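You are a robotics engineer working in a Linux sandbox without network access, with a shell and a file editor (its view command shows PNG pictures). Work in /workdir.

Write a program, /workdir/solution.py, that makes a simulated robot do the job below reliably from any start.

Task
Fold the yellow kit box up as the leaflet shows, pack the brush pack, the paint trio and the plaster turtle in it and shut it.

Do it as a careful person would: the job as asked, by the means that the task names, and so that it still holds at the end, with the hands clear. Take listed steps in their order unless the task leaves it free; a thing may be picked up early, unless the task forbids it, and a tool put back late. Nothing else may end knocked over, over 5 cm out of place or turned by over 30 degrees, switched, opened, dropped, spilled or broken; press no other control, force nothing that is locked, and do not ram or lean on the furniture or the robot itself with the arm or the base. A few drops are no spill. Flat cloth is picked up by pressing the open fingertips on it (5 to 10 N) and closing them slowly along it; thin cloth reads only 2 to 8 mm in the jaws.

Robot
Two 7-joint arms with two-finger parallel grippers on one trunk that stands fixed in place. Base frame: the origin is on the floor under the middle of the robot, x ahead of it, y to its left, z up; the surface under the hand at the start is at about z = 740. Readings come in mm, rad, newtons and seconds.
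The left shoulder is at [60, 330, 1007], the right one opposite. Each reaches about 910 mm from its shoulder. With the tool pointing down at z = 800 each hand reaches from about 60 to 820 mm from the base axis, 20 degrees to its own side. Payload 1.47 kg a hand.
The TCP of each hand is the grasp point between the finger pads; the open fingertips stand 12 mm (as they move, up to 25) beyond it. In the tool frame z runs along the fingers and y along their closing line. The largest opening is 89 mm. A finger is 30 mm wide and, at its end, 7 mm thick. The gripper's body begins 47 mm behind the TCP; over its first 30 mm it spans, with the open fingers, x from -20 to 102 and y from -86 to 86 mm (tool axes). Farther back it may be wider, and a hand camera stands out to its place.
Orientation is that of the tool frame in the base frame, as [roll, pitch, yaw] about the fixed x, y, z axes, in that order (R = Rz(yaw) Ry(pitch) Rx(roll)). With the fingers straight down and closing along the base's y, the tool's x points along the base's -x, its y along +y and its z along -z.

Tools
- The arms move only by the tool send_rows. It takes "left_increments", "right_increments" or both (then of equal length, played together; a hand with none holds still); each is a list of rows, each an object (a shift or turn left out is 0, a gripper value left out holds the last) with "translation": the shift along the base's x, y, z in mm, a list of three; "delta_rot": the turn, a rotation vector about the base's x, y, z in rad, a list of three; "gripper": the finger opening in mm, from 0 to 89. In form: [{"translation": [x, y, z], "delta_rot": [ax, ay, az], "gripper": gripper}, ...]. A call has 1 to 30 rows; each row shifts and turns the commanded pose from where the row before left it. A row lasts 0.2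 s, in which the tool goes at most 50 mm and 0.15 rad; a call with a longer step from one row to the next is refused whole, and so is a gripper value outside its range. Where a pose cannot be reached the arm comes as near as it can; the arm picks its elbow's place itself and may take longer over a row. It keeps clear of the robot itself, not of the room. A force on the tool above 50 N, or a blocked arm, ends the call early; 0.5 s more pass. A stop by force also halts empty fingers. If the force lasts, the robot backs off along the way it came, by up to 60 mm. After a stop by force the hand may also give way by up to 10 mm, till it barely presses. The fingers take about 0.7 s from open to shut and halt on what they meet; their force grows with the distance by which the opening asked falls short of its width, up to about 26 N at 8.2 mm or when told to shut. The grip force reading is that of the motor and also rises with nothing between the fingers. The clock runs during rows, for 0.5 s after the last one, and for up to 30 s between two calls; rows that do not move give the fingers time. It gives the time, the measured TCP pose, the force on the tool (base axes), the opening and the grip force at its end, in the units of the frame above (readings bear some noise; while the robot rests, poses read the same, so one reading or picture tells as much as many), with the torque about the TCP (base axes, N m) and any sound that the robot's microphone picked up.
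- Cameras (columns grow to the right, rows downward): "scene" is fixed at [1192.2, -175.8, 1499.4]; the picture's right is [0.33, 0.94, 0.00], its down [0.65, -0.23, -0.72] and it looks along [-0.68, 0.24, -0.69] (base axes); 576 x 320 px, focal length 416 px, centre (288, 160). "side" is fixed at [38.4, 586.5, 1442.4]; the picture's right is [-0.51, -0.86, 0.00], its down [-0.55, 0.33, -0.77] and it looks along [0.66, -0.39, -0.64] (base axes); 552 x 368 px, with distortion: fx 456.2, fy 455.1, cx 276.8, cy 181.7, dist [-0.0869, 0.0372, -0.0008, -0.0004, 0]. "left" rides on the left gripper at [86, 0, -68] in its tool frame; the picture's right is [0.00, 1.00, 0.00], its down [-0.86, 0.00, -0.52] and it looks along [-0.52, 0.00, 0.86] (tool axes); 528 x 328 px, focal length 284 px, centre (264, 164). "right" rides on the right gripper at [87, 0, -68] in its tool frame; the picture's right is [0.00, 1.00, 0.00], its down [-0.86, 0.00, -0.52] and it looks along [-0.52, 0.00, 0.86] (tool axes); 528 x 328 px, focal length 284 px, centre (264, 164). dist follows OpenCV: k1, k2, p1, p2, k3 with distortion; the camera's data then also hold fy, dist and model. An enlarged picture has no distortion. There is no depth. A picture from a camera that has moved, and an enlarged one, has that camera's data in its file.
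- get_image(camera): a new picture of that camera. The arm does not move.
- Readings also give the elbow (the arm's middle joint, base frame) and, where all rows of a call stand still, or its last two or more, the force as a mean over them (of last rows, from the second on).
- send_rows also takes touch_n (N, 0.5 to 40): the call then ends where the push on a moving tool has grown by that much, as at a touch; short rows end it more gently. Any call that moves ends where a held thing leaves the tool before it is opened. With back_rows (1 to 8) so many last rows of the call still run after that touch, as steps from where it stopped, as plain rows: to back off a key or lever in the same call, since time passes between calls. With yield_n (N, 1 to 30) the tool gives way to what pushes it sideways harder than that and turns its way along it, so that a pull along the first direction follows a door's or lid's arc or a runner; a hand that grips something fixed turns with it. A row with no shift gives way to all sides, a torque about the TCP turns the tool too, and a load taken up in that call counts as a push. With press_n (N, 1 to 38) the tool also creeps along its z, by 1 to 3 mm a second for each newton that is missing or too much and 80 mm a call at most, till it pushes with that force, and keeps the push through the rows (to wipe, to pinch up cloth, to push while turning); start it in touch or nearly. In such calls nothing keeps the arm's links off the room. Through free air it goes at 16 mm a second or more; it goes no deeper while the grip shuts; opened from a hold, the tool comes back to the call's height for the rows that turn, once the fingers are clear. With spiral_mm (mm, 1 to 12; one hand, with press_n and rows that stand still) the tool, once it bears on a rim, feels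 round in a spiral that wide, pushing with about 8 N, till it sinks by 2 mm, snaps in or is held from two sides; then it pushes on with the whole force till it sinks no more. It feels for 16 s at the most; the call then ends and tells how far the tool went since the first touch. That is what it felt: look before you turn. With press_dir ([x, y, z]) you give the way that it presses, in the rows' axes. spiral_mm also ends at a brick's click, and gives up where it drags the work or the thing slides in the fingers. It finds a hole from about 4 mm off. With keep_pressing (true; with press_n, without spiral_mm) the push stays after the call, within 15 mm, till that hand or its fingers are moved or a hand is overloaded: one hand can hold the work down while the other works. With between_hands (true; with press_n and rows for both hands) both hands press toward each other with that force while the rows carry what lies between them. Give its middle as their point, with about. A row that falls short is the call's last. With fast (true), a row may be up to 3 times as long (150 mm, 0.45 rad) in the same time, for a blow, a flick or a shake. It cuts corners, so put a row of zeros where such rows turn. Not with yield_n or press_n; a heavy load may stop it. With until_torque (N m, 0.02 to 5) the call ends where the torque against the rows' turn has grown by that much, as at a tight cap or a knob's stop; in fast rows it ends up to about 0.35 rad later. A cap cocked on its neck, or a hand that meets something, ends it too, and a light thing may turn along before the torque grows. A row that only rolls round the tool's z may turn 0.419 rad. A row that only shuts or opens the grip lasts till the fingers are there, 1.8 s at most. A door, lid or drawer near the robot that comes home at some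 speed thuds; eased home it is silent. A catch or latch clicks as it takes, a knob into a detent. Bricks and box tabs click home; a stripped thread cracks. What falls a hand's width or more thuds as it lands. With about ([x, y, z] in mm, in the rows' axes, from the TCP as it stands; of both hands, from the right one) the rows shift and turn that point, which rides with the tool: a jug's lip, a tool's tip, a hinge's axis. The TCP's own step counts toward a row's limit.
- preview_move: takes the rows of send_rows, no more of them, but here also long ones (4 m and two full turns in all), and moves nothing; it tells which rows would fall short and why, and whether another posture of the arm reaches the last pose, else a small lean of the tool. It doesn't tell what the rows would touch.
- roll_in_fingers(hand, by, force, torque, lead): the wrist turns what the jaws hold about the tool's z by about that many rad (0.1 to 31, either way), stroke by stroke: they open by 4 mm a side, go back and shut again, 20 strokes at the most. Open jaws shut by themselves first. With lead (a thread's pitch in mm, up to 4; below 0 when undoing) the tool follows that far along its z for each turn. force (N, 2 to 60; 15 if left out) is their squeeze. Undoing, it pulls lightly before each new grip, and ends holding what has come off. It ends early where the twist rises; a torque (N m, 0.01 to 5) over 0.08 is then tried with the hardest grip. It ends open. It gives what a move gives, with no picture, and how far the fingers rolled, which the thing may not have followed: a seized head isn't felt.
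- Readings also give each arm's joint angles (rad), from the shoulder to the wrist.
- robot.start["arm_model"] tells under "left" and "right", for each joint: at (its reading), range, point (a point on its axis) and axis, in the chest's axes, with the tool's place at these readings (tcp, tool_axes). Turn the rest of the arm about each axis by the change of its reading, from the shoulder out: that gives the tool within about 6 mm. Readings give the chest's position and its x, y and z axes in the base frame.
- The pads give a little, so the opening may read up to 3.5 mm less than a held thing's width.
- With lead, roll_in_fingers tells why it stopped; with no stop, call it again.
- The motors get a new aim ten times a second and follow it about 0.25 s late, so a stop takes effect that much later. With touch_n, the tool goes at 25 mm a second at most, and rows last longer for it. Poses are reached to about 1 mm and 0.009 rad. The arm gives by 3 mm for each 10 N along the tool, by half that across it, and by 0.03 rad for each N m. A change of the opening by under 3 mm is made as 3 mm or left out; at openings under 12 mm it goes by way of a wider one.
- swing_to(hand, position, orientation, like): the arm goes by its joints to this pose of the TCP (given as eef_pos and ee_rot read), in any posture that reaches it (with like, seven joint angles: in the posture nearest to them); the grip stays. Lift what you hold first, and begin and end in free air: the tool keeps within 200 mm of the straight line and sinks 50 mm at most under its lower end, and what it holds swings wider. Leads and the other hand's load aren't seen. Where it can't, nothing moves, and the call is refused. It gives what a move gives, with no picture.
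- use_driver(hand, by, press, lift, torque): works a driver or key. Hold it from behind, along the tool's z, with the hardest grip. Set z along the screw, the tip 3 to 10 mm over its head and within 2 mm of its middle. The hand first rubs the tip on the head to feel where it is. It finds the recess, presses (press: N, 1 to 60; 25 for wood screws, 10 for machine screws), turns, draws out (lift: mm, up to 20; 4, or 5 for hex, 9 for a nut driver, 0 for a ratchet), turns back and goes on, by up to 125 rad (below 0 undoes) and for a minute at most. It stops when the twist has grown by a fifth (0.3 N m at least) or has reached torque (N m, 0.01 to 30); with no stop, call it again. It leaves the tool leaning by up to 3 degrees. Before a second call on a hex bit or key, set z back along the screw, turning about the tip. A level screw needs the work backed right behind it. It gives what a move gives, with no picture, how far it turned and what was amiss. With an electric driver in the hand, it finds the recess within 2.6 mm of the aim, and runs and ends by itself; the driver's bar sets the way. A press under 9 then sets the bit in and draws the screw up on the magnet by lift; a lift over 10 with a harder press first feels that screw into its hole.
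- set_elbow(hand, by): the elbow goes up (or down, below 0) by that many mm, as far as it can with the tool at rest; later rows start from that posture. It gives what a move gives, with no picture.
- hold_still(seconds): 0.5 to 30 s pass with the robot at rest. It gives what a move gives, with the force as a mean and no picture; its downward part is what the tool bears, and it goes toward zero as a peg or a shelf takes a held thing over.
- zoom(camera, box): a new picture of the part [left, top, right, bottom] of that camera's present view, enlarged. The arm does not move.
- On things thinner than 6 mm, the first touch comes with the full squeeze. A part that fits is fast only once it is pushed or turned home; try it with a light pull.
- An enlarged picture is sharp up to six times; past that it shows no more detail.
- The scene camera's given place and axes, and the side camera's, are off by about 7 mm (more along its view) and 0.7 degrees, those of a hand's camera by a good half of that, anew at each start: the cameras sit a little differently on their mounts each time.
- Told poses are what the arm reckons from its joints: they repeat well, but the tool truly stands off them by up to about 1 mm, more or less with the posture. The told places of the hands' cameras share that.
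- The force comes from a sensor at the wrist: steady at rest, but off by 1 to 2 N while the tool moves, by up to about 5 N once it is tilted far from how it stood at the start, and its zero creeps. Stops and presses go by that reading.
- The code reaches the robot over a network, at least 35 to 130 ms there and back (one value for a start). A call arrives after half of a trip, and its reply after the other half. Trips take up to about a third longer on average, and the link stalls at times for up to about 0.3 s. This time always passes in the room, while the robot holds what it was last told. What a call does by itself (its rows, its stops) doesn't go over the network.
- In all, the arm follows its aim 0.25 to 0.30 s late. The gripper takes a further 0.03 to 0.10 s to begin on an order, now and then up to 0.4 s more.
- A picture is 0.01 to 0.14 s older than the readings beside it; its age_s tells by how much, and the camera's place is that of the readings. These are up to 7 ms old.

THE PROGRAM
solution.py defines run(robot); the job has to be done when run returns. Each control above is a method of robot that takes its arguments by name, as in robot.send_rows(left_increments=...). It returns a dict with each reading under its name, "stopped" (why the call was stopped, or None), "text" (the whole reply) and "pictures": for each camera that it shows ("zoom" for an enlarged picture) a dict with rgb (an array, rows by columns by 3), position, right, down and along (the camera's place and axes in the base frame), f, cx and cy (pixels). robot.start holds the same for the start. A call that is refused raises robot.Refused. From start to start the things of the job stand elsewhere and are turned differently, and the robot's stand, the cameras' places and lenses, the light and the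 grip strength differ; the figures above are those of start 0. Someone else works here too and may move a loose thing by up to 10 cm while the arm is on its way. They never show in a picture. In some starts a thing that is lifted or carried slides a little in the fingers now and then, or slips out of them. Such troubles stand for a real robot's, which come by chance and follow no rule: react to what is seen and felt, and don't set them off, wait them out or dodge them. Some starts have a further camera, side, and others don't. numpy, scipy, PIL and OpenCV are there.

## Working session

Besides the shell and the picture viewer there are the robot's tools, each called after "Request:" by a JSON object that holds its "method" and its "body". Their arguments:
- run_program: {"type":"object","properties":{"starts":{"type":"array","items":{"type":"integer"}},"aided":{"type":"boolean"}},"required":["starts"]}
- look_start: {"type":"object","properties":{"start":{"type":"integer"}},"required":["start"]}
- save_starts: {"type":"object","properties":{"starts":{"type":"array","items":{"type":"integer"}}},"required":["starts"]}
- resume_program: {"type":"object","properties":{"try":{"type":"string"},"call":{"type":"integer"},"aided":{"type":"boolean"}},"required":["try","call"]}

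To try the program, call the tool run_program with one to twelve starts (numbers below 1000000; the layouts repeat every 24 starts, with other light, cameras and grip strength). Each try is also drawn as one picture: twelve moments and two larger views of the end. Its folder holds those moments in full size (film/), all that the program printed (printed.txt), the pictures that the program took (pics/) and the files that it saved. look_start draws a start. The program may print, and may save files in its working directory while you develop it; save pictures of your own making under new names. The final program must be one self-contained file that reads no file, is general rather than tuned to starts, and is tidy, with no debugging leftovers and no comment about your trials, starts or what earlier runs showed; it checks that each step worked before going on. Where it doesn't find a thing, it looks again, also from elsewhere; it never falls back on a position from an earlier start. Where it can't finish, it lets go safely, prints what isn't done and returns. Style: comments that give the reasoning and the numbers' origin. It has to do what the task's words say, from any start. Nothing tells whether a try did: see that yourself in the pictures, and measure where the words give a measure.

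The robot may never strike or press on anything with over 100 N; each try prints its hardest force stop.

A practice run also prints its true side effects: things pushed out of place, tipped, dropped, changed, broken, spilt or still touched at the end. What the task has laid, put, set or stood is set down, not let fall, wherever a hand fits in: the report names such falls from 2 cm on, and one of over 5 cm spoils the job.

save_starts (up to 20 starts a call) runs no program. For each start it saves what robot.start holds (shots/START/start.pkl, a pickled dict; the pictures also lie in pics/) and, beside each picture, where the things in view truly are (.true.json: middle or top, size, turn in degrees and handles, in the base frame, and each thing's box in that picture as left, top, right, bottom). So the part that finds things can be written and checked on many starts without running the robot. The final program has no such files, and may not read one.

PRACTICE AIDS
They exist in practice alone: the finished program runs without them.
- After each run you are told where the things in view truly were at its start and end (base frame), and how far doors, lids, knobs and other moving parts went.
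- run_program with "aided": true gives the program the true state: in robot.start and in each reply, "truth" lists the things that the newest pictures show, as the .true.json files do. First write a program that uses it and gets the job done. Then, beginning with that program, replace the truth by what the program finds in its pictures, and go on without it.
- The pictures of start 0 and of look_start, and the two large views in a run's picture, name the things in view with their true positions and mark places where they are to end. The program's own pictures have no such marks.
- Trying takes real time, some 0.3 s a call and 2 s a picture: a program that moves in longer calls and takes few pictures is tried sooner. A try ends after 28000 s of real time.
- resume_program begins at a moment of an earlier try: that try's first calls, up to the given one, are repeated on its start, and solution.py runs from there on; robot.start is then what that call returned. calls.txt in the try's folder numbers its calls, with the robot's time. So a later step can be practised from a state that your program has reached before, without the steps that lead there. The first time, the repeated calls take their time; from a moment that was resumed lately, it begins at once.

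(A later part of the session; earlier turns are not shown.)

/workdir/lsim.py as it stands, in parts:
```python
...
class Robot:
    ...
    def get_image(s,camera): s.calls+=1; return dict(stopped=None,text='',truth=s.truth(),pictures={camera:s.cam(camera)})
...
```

View /workdir/runs/072_start254/film.png

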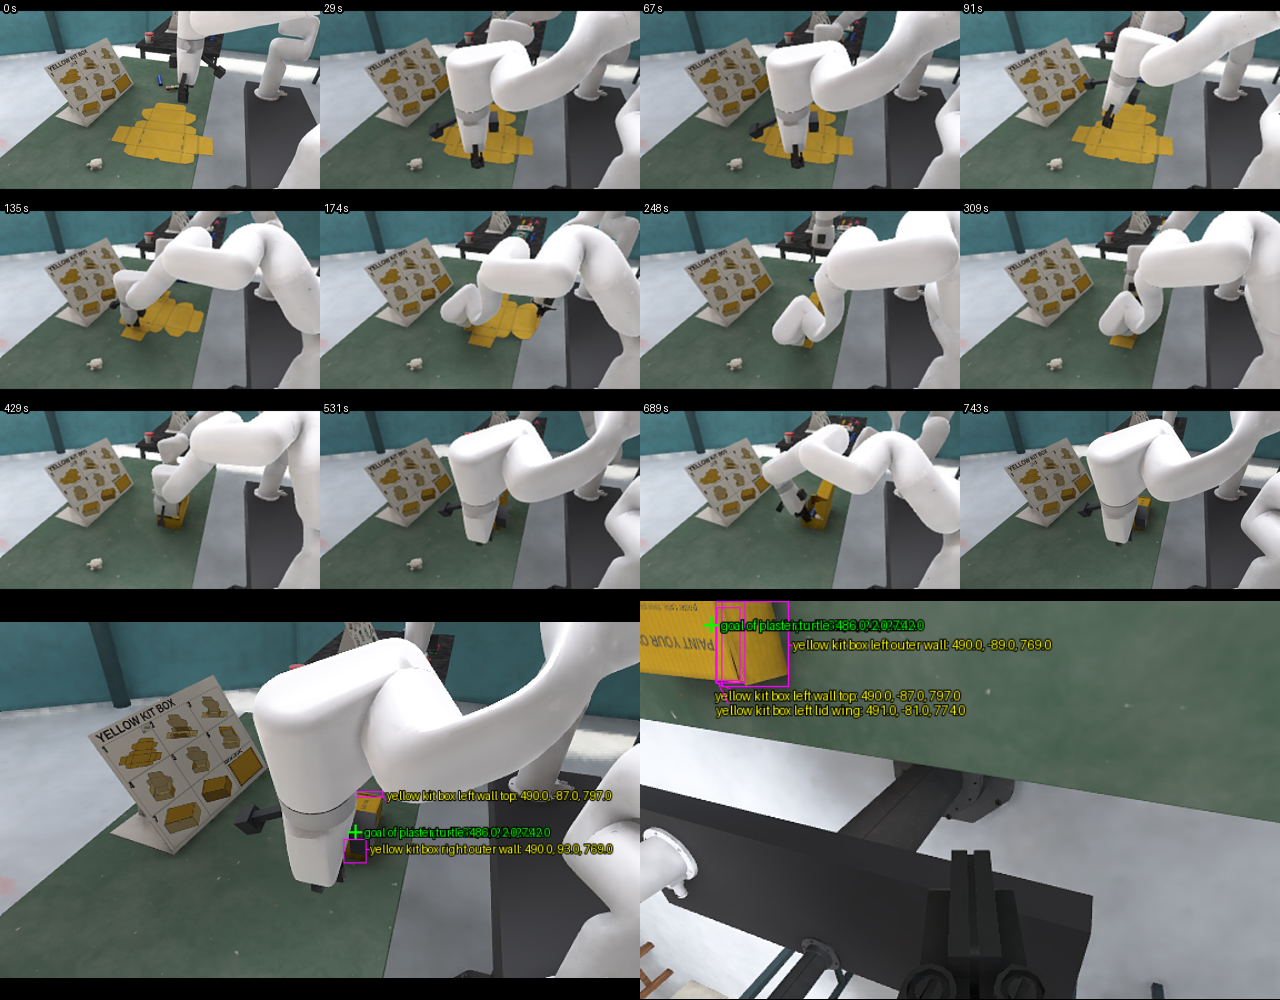

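```bash
cd /workdir && awk '{print $4, $5, $6, $7, $8, $9, $10}' runs/072_start254/calls.txt | sort | uniq -c; ls runs/072_start254/pics | grep png | tr '\n' ' '; echo; awk '{printf "%s:%s:%s ", $1,$2,substr($4,1,1)}' runs/072_start254/calls.txt | cut -c1-5200
```

```text
     67 get_image      
     14 hold_still      
    329 send_rows      
      2 swing_to      
000_left.png 000_right.png 000_scene.png 000_side.png 005_left.png 006_right.png 008_left.png 009_right.png 012_left.png 013_right.png 016_left.png 019_left.png 023_right.png 025_right.png 029_right.png 032_right.png 041_right.png 043_right.png 046_right.png 048_right.png 059_right.png 061_right.png 064_right.png 075_right.png 079_left.png 080_right.png 088_left.png 089_right.png 098_left.png 099_right.png 108_left.png 109_right.png 117_left.png 118_right.png 125_right.png 160_right.png 179_right.png 184_left.png 189_right.png 203_right.png 208_right.png 213_left.png 227_left.png 235_left.png 276_left.png 280_left.png 285_right.png 327_right.png 332_right.png 335_right.png 337_right.png 347_right.png 350_right.png 352_right.png 362_right.png 365_left.png 368_left.png 370_left.png 380_left.png 383_left.png 385_left.png 395_left.png 398_left.png 407_right.png 410_right.png 414_left.png 421_left.png 425_left.png 429_right.png 436_right.png 461_right.png 
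1:4.2:s 2:8.0:s 3:8.9:s 4:9.0:g 5:9.1:g 6:10.6:s 7:10.6:g 8:10.7:g 9:14.0:s 10:14.1:g 11:14.2:g 12:16.5:s 13:18.6:s 14:18.7:g 15:21.7:s 16:21.8:g 17:24.7:s 18:28.6:s 19:28.6:g 20:32.5:s 21:32.6:g 22:35.9:s 23:40.6:s 24:40.7:g 25:42.2:s 26:42.3:g 27:44.4:s 28:46.1:s 29:47.1:s 30:49.3:s 31:50.3:s 32:51.4:s 33:52.2:s 34:52.3:g 35:53.6:s 36:53.7:g 37:54.7:s 38:54.8:g 39:56.2:s 40:56.3:g 41:58.5:s 42:60.1:s 43:61.1:s 44:63.1:s 45:65.0:s 46:67.0:s 47:68.1:s 48:69.5:s 49:69.6:g 50:71.1:s 51:71.2:g 52:72.2:s 53:72.2:g 54:74.4:s 55:76.0:s 56:77.1:s 57:79.2:s 58:81.3:s 59:83.4:s 60:84.5:s 61:85.9:s 62:85.9:g 63:88.5:s 64:91.0:s 65:91.0:g 66:91.2:g 67:93.5:s 68:94.6:s 69:99.0:s 70:100.1:s 71:101.3:s 72:102.6:s 73:102.7:g 74:102.8:g 75:105.8:s 76:106.8:s 77:112.3:s 78:113.4:s 79:114.4:s 80:115.9:s 81:116.0:g 82:116.1:g 83:119.1:s 84:120.1:s 85:124.6:s 86:125.6:s 87:126.7:s 88:128.4:s 89:128.5:g 90:128.6:g 91:131.2:s 92:132.2:s 93:135.1:s 94:136.2:s 95:138.1:s 96:140.2:s 97:140.3:g 98:140.4:g 99:142.8:s 100:145.9:s 101:147.0:s 102:148.4:s 103:150.3:s 104:150.4:g 105:153.3:s 106:154.4:s 107:155.8:s 108:159.3:s 109:161.2:s 110:164.0:s 111:165.9:s 112:166.9:s 113:168.4:s 114:170.0:s 115:171.5:s 116:172.5:s 117:174.0:s 118:176.4:s 119:180.0:h 120:181.6:s 121:182.8:s 122:184.2:s 123:186.1:s 124:187.1:s 125:188.2:s 126:189.6:s 127:193.1:s 128:197.7:h 129:199.7:s 130:200.8:s 131:201.8:s 132:202.7:s 133:204.3:s 134:204.4:g 135:210.5:s 136:213.9:s 137:215.0:s 138:215.8:s 139:216.7:s 140:222.3:h 141:225.3:s 142:228.9:s 143:231.6:s 144:232.6:s 145:233.5:s 146:234.3:s 147:239.9:h 148:242.1:s 149:245.9:s 150:246.0:g 151:248.0:s 152:249.8:s 153:252.5:s 154:252.6:g 155:255.4:s 156:256.4:s 157:257.9:s 158:258.7:s 159:258.8:g 160:261.8:s 161:264.3:s 162:267.3:s 163:270.9:h 164:272.7:s 165:274.4:s 166:277.5:s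 167:281.1:h 168:282.9:s 169:284.5:s 170:287.1:s 171:287.2:g 172:289.2:s 173:291.5:s 174:292.4:s 175:292.4:g 176:296.2:s 177:297.2:s 178:298.7:s 179:300.3:s 180:300.4:g 181:303.6:s 182:306.0:s 183:309.1:s 184:312.7:h 185:315.1:s 186:316.8:s 187:320.7:s 188:324.2:h 189:326.7:s 190:328.4:s 191:330.9:s 192:331.0:g 193:336.1:s 194:337.2:s 195:341.2:s 196:342.7:s 197:345.1:s 198:348.2:s 199:348.3:g 200:353.1:s 201:354.1:s 202:355.6:s 203:359.0:s 204:360.1:s 205:362.7:s 206:364.6:s 207:366.8:s 208:367.9:s 209:368.7:s 210:369.8:s 211:370.6:s 212:371.7:s 213:372.5:s 214:373.4:s 215:374.2:s 216:375.1:s 217:375.9:s 218:376.8:s 219:377.6:s 220:378.5:s 221:381.0:h 222:382.1:s 223:383.5:s 224:385.3:s 225:386.4:s 226:389.4:s 227:392.0:s 228:394.5:s 229:396.7:s 230:399.2:s 231:400.0:s 232:401.9:s 233:403.2:s 234:404.8:s 235:406.7:s 236:408.7:s 237:408.8:g 238:410.6:s 239:412.6:s 240:414.3:s 241:414.4:g 242:417.2:s 243:418.3:s 244:419.7:s 245:422.2:s 246:422.3:g 247:426.6:s 248:427.7:s 249:429.2:s 250:432.6:s 251:433.7:s 252:436.3:s 253:438.2:s 254:440.4:s 255:441.5:s 256:442.3:s 257:443.6:s 258:444.4:s 259:445.7:s 260:446.5:s 261:447.4:s 262:448.2:s 263:449.1:s 264:449.9:s 265:450.8:s 266:451.6:s 267:452.5:s 268:455.1:h 269:456.3:s 270:457.9:s 271:459.5:s 272:460.6:s 273:463.8:s 274:466.4:s 275:467.8:s 276:470.2:s 277:472.5:s 278:474.9:s 279:476.0:s 280:478.3:s 281:479.5:s 282:481.3:s 283:484.0:s 284:486.1:s 285:486.1:g 286:488.0:s 287:490.2:s 288:492.4:s 289:495.5:s 290:495.6:g 291:497.9:s 292:500.2:s 293:500.2:g 294:501.7:s 295:501.8:g 296:504.0:s 297:505.6:s 298:506.7:s 299:511.5:s 300:515.5:s 301:517.5:s 302:519.8:s 303:522.9:s 304:522.9:g 305:525.4:s 306:527.0:s 307:527.1:g 308:528.6:s 309:528.7:g 310:530.9:s 311:532.5:s 312:533.5:s 313:537.2:s 314:541.2:s 315:543.3:s 316:545.3:s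 317:546.8:s 318:546.9:g 319:549.9:s 320:552.2:s 321:552.3:g 322:554.8:s 323:557.5:s 324:557.6:g 325:558.7:s 326:558.8:g 327:561.0:s 328:563.3:s 329:564.3:s 330:566.8:s 331:568.6:s 332:570.5:s 333:574.9:s 334:577.3:s 335:577.4:g 336:579.7:s 337:582.6:s 338:582.7:g 339:583.6:s 340:583.7:g 341:586.1:s 342:587.5:s 343:588.6:s 344:593.1:s 345:597.3:s 346:599.2:s 347:601.4:s 348:602.6:s 349:602.7:g 350:604.5:s 351:607.5:s 352:607.6:g 353:612.9:s 354:617.0:s 355:620.6:s 356:624.2:h 357:626.9:s 358:630.5:s 359:632.8:s 360:632.9:g 361:635.6:s 362:637.3:s 363:637.4:g 364:643.8:s 365:645.1:s 366:648.1:s 367:648.2:g 368:653.6:s 369:656.6:s 370:660.2:h 371:661.8:s 372:665.3:s 373:665.4:g 374:669.5:s 375:671.7:s 376:672.5:s 377:672.6:g 378:679.0:s 379:680.0:s 380:683.2:s 381:683.3:g 382:688.5:s 383:691.7:s 384:695.3:h 385:696.9:s 386:700.4:s 387:700.5:g 388:703.9:s 389:707.2:s 390:708.6:s 391:709.8:s 392:711.1:s 393:712.3:s 394:716.2:s 395:717.2:s 396:718.3:s 397:719.3:s 398:720.4:s 399:721.4:s 400:723.3:s 401:725.4:s 402:726.5:s 403:727.6:s 404:728.5:s 405:729.3:s 406:730.1:s 407:731.0:s 408:735.6:h 409:736.8:s 410:738.3:s 411:738.4:g 412:743.1:s 
```

```bash
cd /workdir && cat > solution.py <<'P'
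def run(robot):
    s = robot.start
    print(s.get('stopped'))
    for k in s:
        if any(w in k for w in ('eef_pos', 'ee_rot', 'wrist_force', 'joint', 'reach')): print(k, s[k])
    r = robot.get_image(camera='scene')
P
```

```text
(no output)
```

Request:
{"method": "resume_program", "body": {"try": "072_start254", "call": 93}}

```text
start 254: the program ran to its end; ended at 135 s after 1 calls; force stops 1, the hardest at 50 N; side effects: kit box right side is still touched; kit box left side is still touched; picture: runs/073_start254/film.png
truly, at the start (base frame, mm): yellow kit box middle [508.0, 171.0, 741.0], turned -173.0 degrees; brush pack middle [669.0, -300.0, 748.0], turned -66.0 degrees; yellow kit box inside top [509.0, 167.0, 742.0], turned -173.0 degrees; paint trio middle [571.0, -233.0, 749.0], turned 28.0 degrees; plaster turtle middle [705.0, 368.0, 749.0], turned 30.0 degrees; yellow kit box right front ear middle [389.0, 236.0, 741.0], turned to -0.0 degrees (shut 90.0, open 0.0); yellow kit box right outer wall middle [390.0, 157.0, 741.0], turned to -0.0 degrees (shut 90.0, open 0.0); yellow kit box right wall top middle [360.0, 154.0, 741.0], turned to -0.0 degrees (shut 90.0, open 0.0); yellow kit box front wall middle [499.0, 250.0, 741.0], turned to 0.0 degrees (shut 90.0, open 0.0); yellow kit box right inner wall middle [330.0, 150.0, 741.0], turned to -0.0 degrees (shut 90.0, open 0.0); yellow kit box right back ear middle [407.0, 80.0, 741.0], turned to 0.0 degrees (shut 90.0, open 0.0); yellow kit box back wall middle [517.0, 92.0, 741.0], turned to -0.0 degrees (shut 90.0, open 0.0); yellow kit box right lid wing middle [424.0, 0.0, 741.0], turned to 0.0 degrees (shut 90.0, open 0.0); yellow kit box left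 front ear middle [609.0, 262.0, 741.0], turned to -0.0 degrees (shut 90.0, open 0.0); yellow kit box tuck flap middle [535.0, -62.0, 741.0], turned to -0.0 degrees (shut 90.0, open 0.0); yellow kit box left outer wall middle [626.0, 185.0, 741.0], turned to -0.0 degrees (shut 90.0, open 0.0)
truly, at the end (base frame, mm): yellow kit box middle [627.0, 0.0, 741.0], turned 88.0 degrees; brush pack middle [558.0, -333.0, 748.0], turned 0.0 degrees; yellow kit box inside top [623.0, 0.0, 742.0], turned 88.0 degrees; paint trio middle [559.0, -412.0, 749.0], turned 0.0 degrees; plaster turtle middle [705.0, 368.0, 749.0], turned 30.0 degrees; yellow kit box left outer wall middle [622.0, -119.0, 741.0], turned to -0.0 degrees (shut 90.0, open 0.0); yellow kit box right outer wall middle [632.0, 119.0, 741.0], turned to -0.0 degrees (shut 90.0, open 0.0); yellow kit box left wall top middle [621.0, -149.0, 741.0], turned to 0.6 degrees (shut 90.0, open 0.0); yellow kit box right wall top middle [634.0, 149.0, 741.0], turned to 0.6 degrees (shut 90.0, open 0.0); yellow kit box left inner wall middle [620.0, -179.0, 741.0], turned to 0.0 degrees (shut 90.0, open 0.0); yellow kit box right inner wall middle [635.0, 179.0, 741.0], turned to 0.0 degrees (shut 90.0, open 0.0); yellow kit box right front ear middle [710.0, 108.0, 741.0], turned to 0.1 degrees (shut 90.0, open 0.0); yellow kit box left back ear middle [545.0, -108.0, 741.0], turned to 0.2 degrees (shut 90.0, open 0.0); yellow kit box left front ear middle [701.0, -114.0, 741.0], turned to 0.3 degrees (shut 90.0, open 0.0); yellow kit box right back ear middle [554.0, 114.0, 741.0], turned to 0.3 degrees (shut 90.0, open 0.0); yellow kit box front wall middle [707.0, -3.0, 741.0], turned to 0.1 degrees (shut 90.0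, open 0.0)
truly, parts that move: yellow kit box right front ear turns from 90 (shut) to 0 (open) degrees: -0 at the start, -0 to 0.1 on the way, 0.1 at the end; yellow kit box right outer wall turns from 90 (shut) to 0 (open) degrees: -0 at the start, -0 to -0 on the way, -0 at the end; yellow kit box right wall top turns from 90 (shut) to 0 (open) degrees: -0 at the start, -0 to 0.7 on the way, 0.6 at the end; yellow kit box front wall turns from 90 (shut) to 0 (open) degrees: 0 at the start, 0 to 0.1 on the way, 0.1 at the end; yellow kit box right inner wall turns from 90 (shut) to 0 (open) degrees: -0 at the start, -0 to -0 on the way, 0 at the end; yellow kit box right back ear turns from 90 (shut) to 0 (open) degrees: 0 at the start, 0 to 0.3 on the way, 0.3 at the end; yellow kit box back wall turns from 90 (shut) to 0 (open) degrees: -0 at the start, -0.1 to -0 on the way, 0 at the end; yellow kit box right lid wing turns from 90 (shut) to 0 (open) degrees: 0 at the start, 0 to 0.3 on the way, 0.3 at the end
None
left_eef_pos [642.9, 129.6, 766.5]
left_ee_rot [2.88, -0.045, -0.096]
left_wrist_force [-4.2, 0.4, 8.5]
left_joint angles [0.098, 0.707, 0.199, 1.691, 0.197, 0.679, -0.007]
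right_eef_pos [621.5, -131.1, 766.3]
right_ee_rot [-2.878, 0.003, -0.099]
right_wrist_force [-2.3, -0.3, 7.1]
right_joint angles [-0.157, 0.703, 0.487, 1.803, -0.096, 0.618, 0.389]
left joints allow a turn about the tool's z of [3.665, -3.491]
right joints allow a turn about the tool's z of [3.142, -4.014]
```

Request:
{"method": "resume_program", "body": {"try": "072_start254", "call": 77}}

```text
start 254: the program ran to its end; ended at 112 s after 1 calls; force stops 1, the hardest at 50 N; side effects: kit box front is still touched; kit box right front ear is still touched; kit box left dust is still touched; picture: runs/074_start254/film.png
truly, at the start (base frame, mm): yellow kit box middle [508.0, 171.0, 741.0], turned -173.0 degrees; brush pack middle [669.0, -300.0, 748.0], turned -66.0 degrees; yellow kit box inside top [509.0, 167.0, 742.0], turned -173.0 degrees; paint trio middle [571.0, -233.0, 749.0], turned 28.0 degrees; plaster turtle middle [705.0, 368.0, 749.0], turned 30.0 degrees; yellow kit box right front ear middle [389.0, 236.0, 741.0], turned to -0.0 degrees (shut 90.0, open 0.0); yellow kit box right outer wall middle [390.0, 157.0, 741.0], turned to -0.0 degrees (shut 90.0, open 0.0); yellow kit box right wall top middle [360.0, 154.0, 741.0], turned to -0.0 degrees (shut 90.0, open 0.0); yellow kit box front wall middle [499.0, 250.0, 741.0], turned to 0.0 degrees (shut 90.0, open 0.0); yellow kit box right inner wall middle [330.0, 150.0, 741.0], turned to -0.0 degrees (shut 90.0, open 0.0); yellow kit box right back ear middle [407.0, 80.0, 741.0], turned to 0.0 degrees (shut 90.0, open 0.0); yellow kit box back wall middle [517.0, 92.0, 741.0], turned to -0.0 degrees (shut 90.0, open 0.0); yellow kit box right lid wing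 middle [424.0, 0.0, 741.0], turned to 0.0 degrees (shut 90.0, open 0.0); yellow kit box left front ear middle [609.0, 262.0, 741.0], turned to -0.0 degrees (shut 90.0, open 0.0); yellow kit box tuck flap middle [535.0, -62.0, 741.0], turned to -0.0 degrees (shut 90.0, open 0.0); yellow kit box left outer wall middle [626.0, 185.0, 741.0], turned to -0.0 degrees (shut 90.0, open 0.0)
truly, at the end (base frame, mm): yellow kit box middle [563.0, 33.0, 741.0], turned 142.0 degrees; brush pack middle [558.0, -333.0, 748.0], turned 0.0 degrees; yellow kit box inside top [560.0, 30.0, 742.0], turned 142.0 degrees; paint trio middle [559.0, -412.0, 749.0], turned 0.0 degrees; plaster turtle middle [705.0, 368.0, 749.0], turned 30.0 degrees; yellow kit box left lid wing middle [544.0, -157.0, 741.0], turned to 0.0 degrees (shut 90.0, open 0.0); yellow kit box right front ear middle [524.0, 163.0, 741.0], turned to 0.0 degrees (shut 90.0, open 0.0); yellow kit box front wall middle [612.0, 95.0, 741.0], turned to 0.0 degrees (shut 90.0, open 0.0); yellow kit box right outer wall middle [469.0, 106.0, 741.0], turned to 0.0 degrees (shut 90.0, open 0.0); yellow kit box left back ear middle [601.0, -98.0, 741.0], turned to 0.2 degrees (shut 90.0, open 0.0); yellow kit box lid middle [464.0, -92.0, 741.0], turned to 0.0 degrees (shut 90.0, open 0.0); yellow kit box right wall top middle [445.0, 125.0, 741.0], turned to 0.0 degrees (shut 90.0, open 0.0); yellow kit box tuck flap middle [417.0, -151.0, 741.0], turned to 0.2 degrees (shut 90.0, open 0.0); yellow kit box right inner wall middle [422.0, 144.0, 741.0], turned to 0.0 degrees (shut 90.0, open 0.0); yellow kit box back wall middle [513.0, -30.0, 741.0], turned to -0.1 degrees (shut 90.0, open 0.0); yellow kit box right back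 ear middle [427.0, 40.0, 741.0], turned to 0.3 degrees (shut 90.0, open 0.0)
truly, parts that move: yellow kit box right front ear turns from 90 (shut) to 0 (open) degrees: -0 at the start, -0 to 0.1 on the way, 0 at the end; yellow kit box right outer wall turns from 90 (shut) to 0 (open) degrees: -0 at the start, -0 to -0 on the way, 0 at the end; yellow kit box right wall top turns from 90 (shut) to 0 (open) degrees: -0 at the start, -0 to -0 on the way, 0 at the end; yellow kit box front wall turns from 90 (shut) to 0 (open) degrees: 0 at the start, 0 to 0 on the way, 0 at the end; yellow kit box right inner wall turns from 90 (shut) to 0 (open) degrees: -0 at the start, -0 to -0 on the way, 0 at the end; yellow kit box right back ear turns from 90 (shut) to 0 (open) degrees: 0 at the start, 0 to 0.3 on the way, 0.3 at the end; yellow kit box back wall turns from 90 (shut) to 0 (open) degrees: -0 at the start, -0.1 to -0 on the way, -0.1 at the end; yellow kit box right lid wing turns from 90 (shut) to 0 (open) degrees: 0 at the start, 0 to 0.1 on the way, 0.1 at the end
stopped in row 25 (left hand): the force on the tool passed its limit at 50 N (the readings are from after the stop); the commanded pose is now the measured one
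left_eef_pos [550.3, 162.4, 767.1]
left_ee_rot [2.884, 0.002, -0.38]
left_wrist_force [0.0, -0.5, 2.6]
left_joint angles [0.171, 0.492, 0.084, 2.007, 0.335, 0.707, -0.396]
right_eef_pos [531.2, -170.2, 768.6]
right_ee_rot [-2.873, -0.129, -0.407]
right_wrist_force [-0.2, -0.6, 1.6]
right_joint angles [-0.3, 0.408, 0.543, 2.368, -0.311, 0.169, 0.867]
left joints allow a turn about the tool's z of [3.491, -3.84]
right joints allow a turn about the tool's z of [3.142, -4.538]
```

```bash
cd /workdir && cp final_c14b.py solution.py && md5sum solution.py
```

```text
31e6194d4fef841468251c34b6efbae1  solution.py
```

Request:
{"method": "run_program", "body": {"starts": [1000,1002,1004,1006,1008,1010,1012,1014,1016,1018,1020,1022], "aided": false}}

```text
start 1000: the program ran to its end; ended at 748 s after 405 calls; force stops 0; side effects: none; picture: runs/075_start1000/film.png
truly, at the start (base frame, mm): yellow kit box middle [406.0, -30.0, 741.0], turned -116.0 degrees; brush pack middle [619.0, -242.0, 748.0], turned 68.0 degrees; yellow kit box inside top [410.0, -32.0, 742.0], turned -116.0 degrees; paint trio middle [474.0, -299.0, 749.0], turned -92.0 degrees; plaster turtle middle [383.0, 315.0, 749.0], turned -20.0 degrees; yellow kit box right back ear middle [427.0, -164.0, 741.0], turned to 0.0 degrees (shut 90.0, open 0.0); yellow kit box right lid wing middle [504.0, -194.0, 741.0], turned to 0.0 degrees (shut 90.0, open 0.0); yellow kit box right wall top middle [340.0, -164.0, 741.0], turned to 0.0 degrees (shut 90.0, open 0.0); yellow kit box right outer wall middle [353.0, -137.0, 741.0], turned to -0.0 degrees (shut 90.0, open 0.0); yellow kit box right inner wall middle [327.0, -190.0, 741.0], turned to 0.0 degrees (shut 90.0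, open 0.0); yellow kit box back wall middle [478.0, -66.0, 741.0], turned to -0.0 degrees (shut 90.0, open 0.0); yellow kit box lid middle [549.0, -101.0, 741.0], turned to -0.0 degrees (shut 90.0, open 0.0); yellow kit box tuck flap middle [616.0, -135.0, 741.0], turned to -0.0 degrees (shut 90.0, open 0.0); yellow kit box right front ear middle [287.0, -95.0, 741.0], turned to -0.0 degrees (shut 90.0, open 0.0); yellow kit box left front ear middle [386.0, 104.0, 741.0], turned to -0.0 degrees (shut 90.0, open 0.0); yellow kit box left outer wall middle [459.0, 77.0, 741.0], turned to -0.0 degrees (shut 90.0, open 0.0)
truly, at the end (base frame, mm): yellow kit box middle [447.0, -2.0, 741.0], turned 89.0 degrees; brush pack middle [470.0, 14.0, 750.0], turned 89.0 degrees; yellow kit box inside top [443.0, -2.0, 742.0], turned 89.0 degrees; paint trio middle [436.0, -59.0, 751.0], turned -6.0 degrees; plaster turtle middle [425.0, 12.0, 751.0], turned 179.0 degrees; yellow kit box left wall top middle [446.0, -90.0, 797.0], turned to 93.2 degrees (shut 90.0, open 0.0); yellow kit box right wall top middle [448.0, 87.0, 797.0], turned to 92.8 degrees (shut 90.0, open 0.0); yellow kit box left outer wall middle [446.0, -93.0, 769.0], turned to 89.5 degrees (shut 90.0, open 0.0); yellow kit box left back ear middle [417.0, -90.0, 767.0], turned to 89.5 degrees (shut 90.0, open 0.0); yellow kit box right outer wall middle [448.0, 89.0, 769.0], turned to 89.6 degrees (shut 90.0, open 0.0); yellow kit box left lid wing middle [447.0, -84.0, 774.0], turned to 89.5 degrees (shut 90.0, open 0.0); yellow kit box left inner wall middle [446.0, -88.0, 769.0], turned to 86.5 degrees (shut 90.0, open 0.0); yellow kit box left front ear middle [476.0, -91.0, 768.0], turned to 89.5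 degrees (shut 90.0, open 0.0); yellow kit box right inner wall middle [448.0, 85.0, 769.0], turned to 87.4 degrees (shut 90.0, open 0.0); yellow kit box right lid wing middle [449.0, 80.0, 774.0], turned to 91.0 degrees (shut 90.0, open 0.0); yellow kit box lid middle [447.0, -2.0, 795.0], turned to 91.0 degrees (shut 90.0, open 0.0)
truly, parts that move: yellow kit box right back ear turns from 90 (shut) to 0 (open) degrees: 0 at the start, -51.8 to 160.9 on the way, 89.5 at the end; yellow kit box right lid wing turns from 90 (shut) to 0 (open) degrees: 0 at the start, -0.3 to 160.6 on the way, 91 at the end; yellow kit box right wall top turns from 90 (shut) to 0 (open) degrees: 0 at the start, -0.4 to 100.8 on the way, 92.8 at the end; yellow kit box right outer wall turns from 90 (shut) to 0 (open) degrees: -0 at the start, -0.2 to 90.5 on the way, 89.6 at the end; yellow kit box right inner wall turns from 90 (shut) to 0 (open) degrees: 0 at the start, 0 to 105 on the way, 87.4 at the end; yellow kit box back wall turns from 90 (shut) to 0 (open) degrees: -0 at the start, -0.1 to 158.7 on the way, 91.4 at the end; yellow kit box lid turns from 90 (shut) to 0 (open) degrees: -0 at the start, -3 to 91 on the way, 91 at the end; yellow kit box tuck flap turns from 90 (shut) to 0 (open) degrees: -0 at the start, -27.8 to 134.4 on the way, 88.6 at the end
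The box is folded, packed and shut.

start 1002: the program ran to its end; ended at 709 s after 396 calls; force stops 0; side effects: none; picture: runs/075_start1002/film.png
truly, at the start (base frame, mm): yellow kit box middle [637.0, 67.0, 741.0], turned 53.0 degrees; brush pack middle [663.0, -201.0, 748.0], turned -61.0 degrees; yellow kit box inside top [634.0, 69.0, 742.0], turned 53.0 degrees; paint trio middle [591.0, -231.0, 749.0], turned 81.0 degrees; plaster turtle middle [504.0, 350.0, 749.0], turned -128.0 degrees; yellow kit box tuck flap middle [450.0, 209.0, 741.0], turned to -0.0 degrees (shut 90.0, open 0.0); yellow kit box left inner wall middle [528.0, -76.0, 741.0], turned to 0.0 degrees (shut 90.0, open 0.0); yellow kit box lid middle [510.0, 163.0, 741.0], turned to -0.0 degrees (shut 90.0, open 0.0); yellow kit box left lid wing middle [447.0, 82.0, 741.0], turned to 0.0 degrees (shut 90.0, open 0.0); yellow kit box left wall top middle [546.0, -52.0, 741.0], turned to 0.0 degrees (shut 90.0, open 0.0); yellow kit box left outer wall middle [565.0, -28.0, 741.0], turned to -0.0 degrees (shut 90.0, open 0.0); yellow kit box back wall middle [573.0, 115.0, 741.0], turned to -0.0 degrees (shut 90.0, open 0.0); yellow kit box right lid wing middle [572.0, 246.0, 741.0], turned to 0.0 degrees (shut 90.0, open 0.0); yellow kit box left back ear middle [507.0, 26.0, 741.0], turned to 0.0 degrees (shut 90.0, open 0.0); yellow kit box left front ear middle [632.0, -69.0, 741.0], turned to -0.0 degrees (shut 90.0, open 0.0); yellow kit box right back ear middle [642.0, 202.0, 741.0], turned to 0.0 degrees (shut 90.0, open 0.0)
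truly, at the end (base frame, mm): yellow kit box middle [488.0, 1.0, 741.0], turned 89.0 degrees; brush pack middle [510.0, 18.0, 750.0], turned -90.0 degrees; yellow kit box inside top [484.0, 1.0, 742.0], turned 89.0 degrees; paint trio middle [476.0, -55.0, 751.0], turned 173.0 degrees; plaster turtle middle [466.0, 16.0, 751.0], turned 179.0 degrees; yellow kit box right wall top middle [489.0, 90.0, 797.0], turned to 89.5 degrees (shut 90.0, open 0.0); yellow kit box left wall top middle [486.0, -88.0, 797.0], turned to 90.6 degrees (shut 90.0, open 0.0); yellow kit box left outer wall middle [486.0, -90.0, 769.0], turned to 89.5 degrees (shut 90.0, open 0.0); yellow kit box right outer wall middle [489.0, 92.0, 769.0], turned to 89.6 degrees (shut 90.0, open 0.0); yellow kit box left back ear middle [458.0, -87.0, 767.0], turned to 89.5 degrees (shut 90.0, open 0.0); yellow kit box right inner wall middle [489.0, 87.0, 770.0], turned to 90.7 degrees (shut 90.0, open 0.0); yellow kit box left inner wall middle [486.0, -85.0, 769.0], turned to 89.1 degrees (shut 90.0, open 0.0); yellow kit box right lid wing middle [489.0, 83.0, 774.0], turned to 90.0 degrees (shut 90.0, open 0.0); yellow kit box left lid wing middle [487.0, -81.0, 774.0], turned to 90.4 degrees (shut 90.0, open 0.0); yellow kit box left front ear middle [516.0, -88.0, 768.0], turned to 89.5 degrees (shut 90.0, open 0.0); yellow kit box right front ear middle [518.0, 89.0, 768.0], turned to 89.5 degrees (shut 90.0, open 0.0)
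truly, parts that move: yellow kit box tuck flap turns from 90 (shut) to 0 (open) degrees: -0 at the start, -27.4 to 136.2 on the way, 88.6 at the end; yellow kit box left inner wall turns from 90 (shut) to 0 (open) degrees: 0 at the start, 0 to 100.5 on the way, 89.1 at the end; yellow kit box lid turns from 90 (shut) to 0 (open) degrees: -0 at the start, -3.3 to 91.1 on the way, 91 at the end; yellow kit box left lid wing turns from 90 (shut) to 0 (open) degrees: 0 at the start, -3.8 to 159.8 on the way, 90.4 at the end; yellow kit box left wall top turns from 90 (shut) to 0 (open) degrees: 0 at the start, -0.7 to 102.2 on the way, 90.6 at the end; yellow kit box left outer wall turns from 90 (shut) to 0 (open) degrees: -0 at the start, -0.1 to 90.5 on the way, 89.5 at the end; yellow kit box back wall turns from 90 (shut) to 0 (open) degrees: -0 at the start, -0.1 to 155.9 on the way, 91.4 at the end; yellow kit box right lid wing turns from 90 (shut) to 0 (open) degrees: 0 at the start, -0.5 to 158.3 on the way, 90 at the end
The plaster turtle is not in the fingers any more; looking for it.
The box is folded, packed and shut.

start 1004: the program ran to its end; ended at 729 s after 396 calls; force stops 0; side effects: none; picture: runs/075_start1004/film.png
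truly, at the start (base frame, mm): yellow kit box middle [599.0, -18.0, 741.0], turned -26.0 degrees; brush pack middle [604.0, -223.0, 748.0], turned 16.0 degrees; yellow kit box inside top [601.0, -14.0, 742.0], turned -26.0 degrees; paint trio middle [767.0, -219.0, 749.0], turned -16.0 degrees; plaster turtle middle [680.0, 388.0, 749.0], turned 76.0 degrees; yellow kit box left front ear middle [465.0, -41.0, 741.0], turned to -0.0 degrees (shut 90.0, open 0.0); yellow kit box front wall middle [564.0, -90.0, 741.0], turned to 0.0 degrees (shut 90.0, open 0.0); yellow kit box left inner wall middle [437.0, 59.0, 741.0], turned to 0.0 degrees (shut 90.0, open 0.0); yellow kit box left back ear middle [532.0, 101.0, 741.0], turned to 0.0 degrees (shut 90.0, open 0.0); yellow kit box left wall top middle [464.0, 46.0, 741.0], turned to 0.0 degrees (shut 90.0, open 0.0); yellow kit box left lid wing middle [575.0, 171.0, 741.0], turned to 0.0 degrees (shut 90.0, open 0.0); yellow kit box left outer wall middle [491.0, 33.0, 741.0], turned to -0.0 degrees (shut 90.0, open 0.0); yellow kit box right front ear middle [665.0, -136.0, 741.0], turned to -0.0 degrees (shut 90.0, open 0.0); yellow kit box back wall middle [633.0, 54.0, 741.0], turned to -0.0 degrees (shut 90.0, open 0.0); yellow kit box lid middle [667.0, 126.0, 741.0], turned to -0.0 degrees (shut 90.0, open 0.0); yellow kit box right outer wall middle [706.0, -69.0, 741.0], turned to -0.0 degrees (shut 90.0, open 0.0)
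truly, at the end (base frame, mm): yellow kit box middle [497.0, 0.0, 741.0], turned 90.0 degrees; brush pack middle [520.0, 15.0, 750.0], turned -91.0 degrees; yellow kit box inside top [493.0, 0.0, 742.0], turned 90.0 degrees; paint trio middle [485.0, -57.0, 751.0], turned -6.0 degrees; plaster turtle middle [474.0, 13.0, 751.0], turned 175.0 degrees; yellow kit box left wall top middle [496.0, -89.0, 797.0], turned to 92.0 degrees (shut 90.0, open 0.0); yellow kit box right wall top middle [497.0, 89.0, 797.0], turned to 89.7 degrees (shut 90.0, open 0.0); yellow kit box left back ear middle [467.0, -88.0, 767.0], turned to 89.5 degrees (shut 90.0, open 0.0); yellow kit box left outer wall middle [496.0, -91.0, 769.0], turned to 89.5 degrees (shut 90.0, open 0.0); yellow kit box right back ear middle [469.0, 89.0, 767.0], turned to 89.5 degrees (shut 90.0, open 0.0); yellow kit box right outer wall middle [497.0, 91.0, 769.0], turned to 89.6 degrees (shut 90.0, open 0.0); yellow kit box left inner wall middle [496.0, -86.0, 769.0], turned to 87.7 degrees (shut 90.0, open 0.0); yellow kit box left lid wing middle [497.0, -82.0, 774.0], turned to 91.9 degrees (shut 90.0, open 0.0); yellow kit box right inner wall middle [497.0, 87.0, 770.0], turned to 90.5 degrees (shut 90.0, open 0.0); yellow kit box right lid wing middle [498.0, 83.0, 774.0], turned to 90.2 degrees (shut 90.0, open 0.0); yellow kit box left front ear middle [526.0, -89.0, 768.0], turned to 89.5 degrees (shut 90.0, open 0.0)
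truly, parts that move: yellow kit box left front ear turns from 90 (shut) to 0 (open) degrees: -0 at the start, -30.8 to 158.7 on the way, 89.5 at the end; yellow kit box front wall turns from 90 (shut) to 0 (open) degrees: 0 at the start, 0 to 154.1 on the way, 89.1 at the end; yellow kit box left inner wall turns from 90 (shut) to 0 (open) degrees: 0 at the start, 0 to 105.5 on the way, 87.7 at the end; yellow kit box left back ear turns from 90 (shut) to 0 (open) degrees: 0 at the start, -43.9 to 162.7 on the way, 89.5 at the end; yellow kit box left wall top turns from 90 (shut) to 0 (open) degrees: 0 at the start, -0.5 to 99.9 on the way, 92 at the end; yellow kit box left lid wing turns from 90 (shut) to 0 (open) degrees: 0 at the start, -4.5 to 161.1 on the way, 91.9 at the end; yellow kit box left outer wall turns from 90 (shut) to 0 (open) degrees: -0 at the start, -0.1 to 90.5 on the way, 89.5 at the end; yellow kit box right front ear turns from 90 (shut) to 0 (open) degrees: -0 at the start, -30.8 to 161.4 on the way, 89.5 at the end
The brush pack is not in the fingers any more; looking for it.
The box is folded, packed and shut.

start 1006: the program ran to its end; ended at 754 s after 421 calls; force stops 0; side effects: none; picture: runs/075_start1006/film.png
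truly, at the start (base frame, mm): yellow kit box middle [626.0, -76.0, 741.0], turned -71.0 degrees; brush pack middle [650.0, -423.0, 748.0], turned -122.0 degrees; yellow kit box inside top [630.0, -75.0, 742.0], turned -71.0 degrees; paint trio middle [504.0, -266.0, 749.0], turned -59.0 degrees; plaster turtle middle [587.0, 248.0, 749.0], turned -142.0 degrees; yellow kit box left inner wall middle [568.0, 94.0, 741.0], turned to 0.0 degrees (shut 90.0, open 0.0); yellow kit box left front ear middle [516.0, 4.0, 741.0], turned to -0.0 degrees (shut 90.0, open 0.0); yellow kit box right front ear middle [587.0, -206.0, 741.0], turned to -0.0 degrees (shut 90.0, open 0.0); yellow kit box left wall top middle [578.0, 65.0, 741.0], turned to 0.0 degrees (shut 90.0, open 0.0); yellow kit box left outer wall middle [588.0, 37.0, 741.0], turned to -0.0 degrees (shut 90.0, open 0.0); yellow kit box front wall middle [550.0, -102.0, 741.0], turned to 0.0 degrees (shut 90.0, open 0.0); yellow kit box left back ear middle [664.0, 54.0, 741.0], turned to 0.0 degrees (shut 90.0, open 0.0); yellow kit box right outer wall middle [664.0, -189.0, 741.0], turned to -0.0 degrees (shut 90.0, open 0.0); yellow kit box right wall top middle [674.0, -218.0, 741.0], turned to 0.0 degrees (shut 90.0, open 0.0); yellow kit box right inner wall middle [683.0, -246.0, 741.0], turned to 0.0 degrees (shut 90.0, open 0.0); yellow kit box left lid wing middle [745.0, 73.0, 741.0], turned to 0.0 degrees (shut 90.0, open 0.0)
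truly, at the end (base frame, mm): yellow kit box middle [500.0, 0.0, 741.0], turned 90.0 degrees; brush pack middle [524.0, 15.0, 750.0], turned -90.0 degrees; yellow kit box inside top [496.0, 0.0, 742.0], turned 90.0 degrees; paint trio middle [489.0, -57.0, 751.0], turned -6.0 degrees; plaster turtle middle [478.0, 15.0, 751.0], turned -179.0 degrees; yellow kit box right wall top middle [499.0, 88.0, 797.0], turned to 88.9 degrees (shut 90.0, open 0.0); yellow kit box left wall top middle [500.0, -89.0, 797.0], turned to 89.3 degrees (shut 90.0, open 0.0); yellow kit box right back ear middle [471.0, 88.0, 767.0], turned to 89.5 degrees (shut 90.0, open 0.0); yellow kit box left back ear middle [471.0, -89.0, 767.0], turned to 89.5 degrees (shut 90.0, open 0.0); yellow kit box right outer wall middle [499.0, 91.0, 769.0], turned to 89.6 degrees (shut 90.0, open 0.0); yellow kit box left outer wall middle [500.0, -91.0, 769.0], turned to 89.5 degrees (shut 90.0, open 0.0); yellow kit box right inner wall middle [499.0, 86.0, 770.0], turned to 91.3 degrees (shut 90.0, open 0.0); yellow kit box left lid wing middle [501.0, -83.0, 774.0], turned to 88.4 degrees (shut 90.0, open 0.0); yellow kit box left inner wall middle [500.0, -86.0, 770.0], turned to 90.4 degrees (shut 90.0, open 0.0); yellow kit box right lid wing middle [500.0, 82.0, 774.0], turned to 91.5 degrees (shut 90.0, open 0.0); yellow kit box right front ear middle [529.0, 88.0, 768.0], turned to 89.5 degrees (shut 90.0, open 0.0)
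truly, parts that move: yellow kit box left inner wall turns from 90 (shut) to 0 (open) degrees: 0 at the start, 0 to 105.8 on the way, 90.4 at the end; yellow kit box left front ear turns from 90 (shut) to 0 (open) degrees: -0 at the start, -27.5 to 159.8 on the way, 89.5 at the end; yellow kit box right front ear turns from 90 (shut) to 0 (open) degrees: -0 at the start, -27.5 to 159.7 on the way, 89.5 at the end; yellow kit box left wall top turns from 90 (shut) to 0 (open) degrees: 0 at the start, -0.1 to 102.4 on the way, 89.3 at the end; yellow kit box left outer wall turns from 90 (shut) to 0 (open) degrees: -0 at the start, -0.1 to 90.5 on the way, 89.5 at the end; yellow kit box front wall turns from 90 (shut) to 0 (open) degrees: 0 at the start, 0 to 153.2 on the way, 89.1 at the end; yellow kit box left back ear turns from 90 (shut) to 0 (open) degrees: 0 at the start, -39.9 to 156.9 on the way, 89.5 at the end; yellow kit box right outer wall turns from 90 (shut) to 0 (open) degrees: -0 at the start, -0.7 to 90.5 on the way, 89.6 at the end
The paint trio is not in the fingers any more; looking for it.
The box is folded, packed and shut.

start 1008: the program ran to its end; ended at 775 s after 418 calls; force stops 0; side effects: none; picture: runs/075_start1008/film.png
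truly, at the start (base frame, mm): yellow kit box middle [539.0, 91.0, 741.0], turned -95.0 degrees; brush pack middle [620.0, -279.0, 748.0], turned 111.0 degrees; yellow kit box inside top [543.0, 91.0, 742.0], turned -95.0 degrees; paint trio middle [637.0, -112.0, 749.0], turned 174.0 degrees; plaster turtle middle [620.0, 464.0, 749.0], turned 172.0 degrees; yellow kit box left front ear middle [472.0, 209.0, 741.0], turned to -0.0 degrees (shut 90.0, open 0.0); yellow kit box front wall middle [460.0, 98.0, 741.0], turned to 0.0 degrees (shut 90.0, open 0.0); yellow kit box left outer wall middle [550.0, 210.0, 741.0], turned to 0.0 degrees (shut 90.0, open 0.0); yellow kit box right inner wall middle [523.0, -87.0, 741.0], turned to -0.0 degrees (shut 90.0, open 0.0); yellow kit box left wall top middle [553.0, 240.0, 741.0], turned to -0.0 degrees (shut 90.0, open 0.0); yellow kit box right wall top middle [526.0, -58.0, 741.0], turned to -0.0 degrees (shut 90.0, open 0.0); yellow kit box right front ear middle [451.0, -12.0, 741.0], turned to -0.0 degrees (shut 90.0, open 0.0); yellow kit box left inner wall middle [556.0, 269.0, 741.0], turned to -0.0 degrees (shut 90.0, open 0.0); yellow kit box right outer wall middle [528.0, -27.0, 741.0], turned to 0.0 degrees (shut 90.0, open 0.0); yellow kit box left back ear middle [628.0, 195.0, 741.0], turned to 0.0 degrees (shut 90.0, open 0.0); yellow kit box right back ear middle [607.0, -27.0, 741.0], turned to 0.0 degrees (shut 90.0, open 0.0)
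truly, at the end (base frame, mm): yellow kit box middle [485.0, -4.0, 741.0], turned 90.0 degrees; brush pack middle [508.0, 13.0, 750.0], turned 91.0 degrees; yellow kit box inside top [481.0, -4.0, 742.0], turned 90.0 degrees; paint trio middle [477.0, -60.0, 751.0], turned 175.0 degrees; plaster turtle middle [464.0, 10.0, 751.0], turned -180.0 degrees; yellow kit box left wall top middle [486.0, -92.0, 797.0], turned to 91.4 degrees (shut 90.0, open 0.0); yellow kit box right wall top middle [485.0, 85.0, 797.0], turned to 90.6 degrees (shut 90.0, open 0.0); yellow kit box left outer wall middle [486.0, -95.0, 769.0], turned to 89.5 degrees (shut 90.0, open 0.0); yellow kit box left back ear middle [457.0, -92.0, 767.0], turned to 89.5 degrees (shut 90.0, open 0.0); yellow kit box left inner wall middle [486.0, -90.0, 769.0], turned to 88.3 degrees (shut 90.0, open 0.0); yellow kit box left lid wing middle [486.0, -86.0, 774.0], turned to 90.3 degrees (shut 90.0, open 0.0); yellow kit box right outer wall middle [485.0, 87.0, 769.0], turned to 89.6 degrees (shut 90.0, open 0.0); yellow kit box right back ear middle [456.0, 85.0, 767.0], turned to 89.5 degrees (shut 90.0, open 0.0); yellow kit box right inner wall middle [485.0, 83.0, 769.0], turned to 89.6 degrees (shut 90.0, open 0.0); yellow kit box left front ear middle [515.0, -92.0, 768.0], turned to 89.5 degrees (shut 90.0, open 0.0); yellow kit box right lid wing middle [485.0, 79.0, 774.0], turned to 90.6 degrees (shut 90.0, open 0.0)
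truly, parts that move: yellow kit box left front ear turns from 90 (shut) to 0 (open) degrees: -0 at the start, -27.5 to 157.9 on the way, 89.5 at the end; yellow kit box front wall turns from 90 (shut) to 0 (open) degrees: 0 at the start, 0 to 153.1 on the way, 89.1 at the end; yellow kit box left outer wall turns from 90 (shut) to 0 (open) degrees: 0 at the start, -0.1 to 90.5 on the way, 89.5 at the end; yellow kit box right inner wall turns from 90 (shut) to 0 (open) degrees: -0 at the start, -0 to 99 on the way, 89.6 at the end; yellow kit box left wall top turns from 90 (shut) to 0 (open) degrees: -0 at the start, -0.5 to 100.1 on the way, 91.4 at the end; yellow kit box right wall top turns from 90 (shut) to 0 (open) degrees: -0 at the start, -1 to 102.1 on the way, 90.6 at the end; yellow kit box right front ear turns from 90 (shut) to 0 (open) degrees: -0 at the start, -27.5 to 160.5 on the way, 89.5 at the end; yellow kit box left inner wall turns from 90 (shut) to 0 (open) degrees: -0 at the start, -0 to 99.3 on the way, 88.3 at the end
The plaster turtle is not in the fingers any more; looking for it.
The box is folded, packed and shut.

start 1010: the program ran to its end; ended at 730 s after 389 calls; force stops 0; side effects: none; picture: runs/075_start1010/film.png
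truly, at the start (base frame, mm): yellow kit box middle [538.0, -58.0, 741.0], turned 15.0 degrees; brush pack middle [594.0, -276.0, 748.0], turned 134.0 degrees; yellow kit box inside top [537.0, -54.0, 742.0], turned 15.0 degrees; paint trio middle [425.0, -288.0, 749.0], turned -95.0 degrees; plaster turtle middle [590.0, 325.0, 749.0], turned 37.0 degrees; yellow kit box right lid wing middle [596.0, 124.0, 741.0], turned to 0.0 degrees (shut 90.0, open 0.0); yellow kit box tuck flap middle [477.0, 169.0, 741.0], turned to -0.0 degrees (shut 90.0, open 0.0); yellow kit box lid middle [496.0, 96.0, 741.0], turned to -0.0 degrees (shut 90.0, open 0.0); yellow kit box right back ear middle [625.0, 47.0, 741.0], turned to 0.0 degrees (shut 90.0, open 0.0); yellow kit box back wall middle [517.0, 20.0, 741.0], turned to -0.0 degrees (shut 90.0, open 0.0); yellow kit box right outer wall middle [653.0, -27.0, 741.0], turned to -0.0 degrees (shut 90.0, open 0.0); yellow kit box right wall top middle [682.0, -19.0, 741.0], turned to 0.0 degrees (shut 90.0, open 0.0); yellow kit box left lid wing middle [396.0, 70.0, 741.0], turned to 0.0 degrees (shut 90.0, open 0.0); yellow kit box right inner wall middle [711.0, -11.0, 741.0], turned to 0.0 degrees (shut 90.0, open 0.0); yellow kit box left front ear middle [451.0, -162.0, 741.0], turned to -0.0 degrees (shut 90.0, open 0.0); yellow kit box front wall middle [559.0, -135.0, 741.0], turned to 0.0 degrees (shut 90.0, open 0.0)
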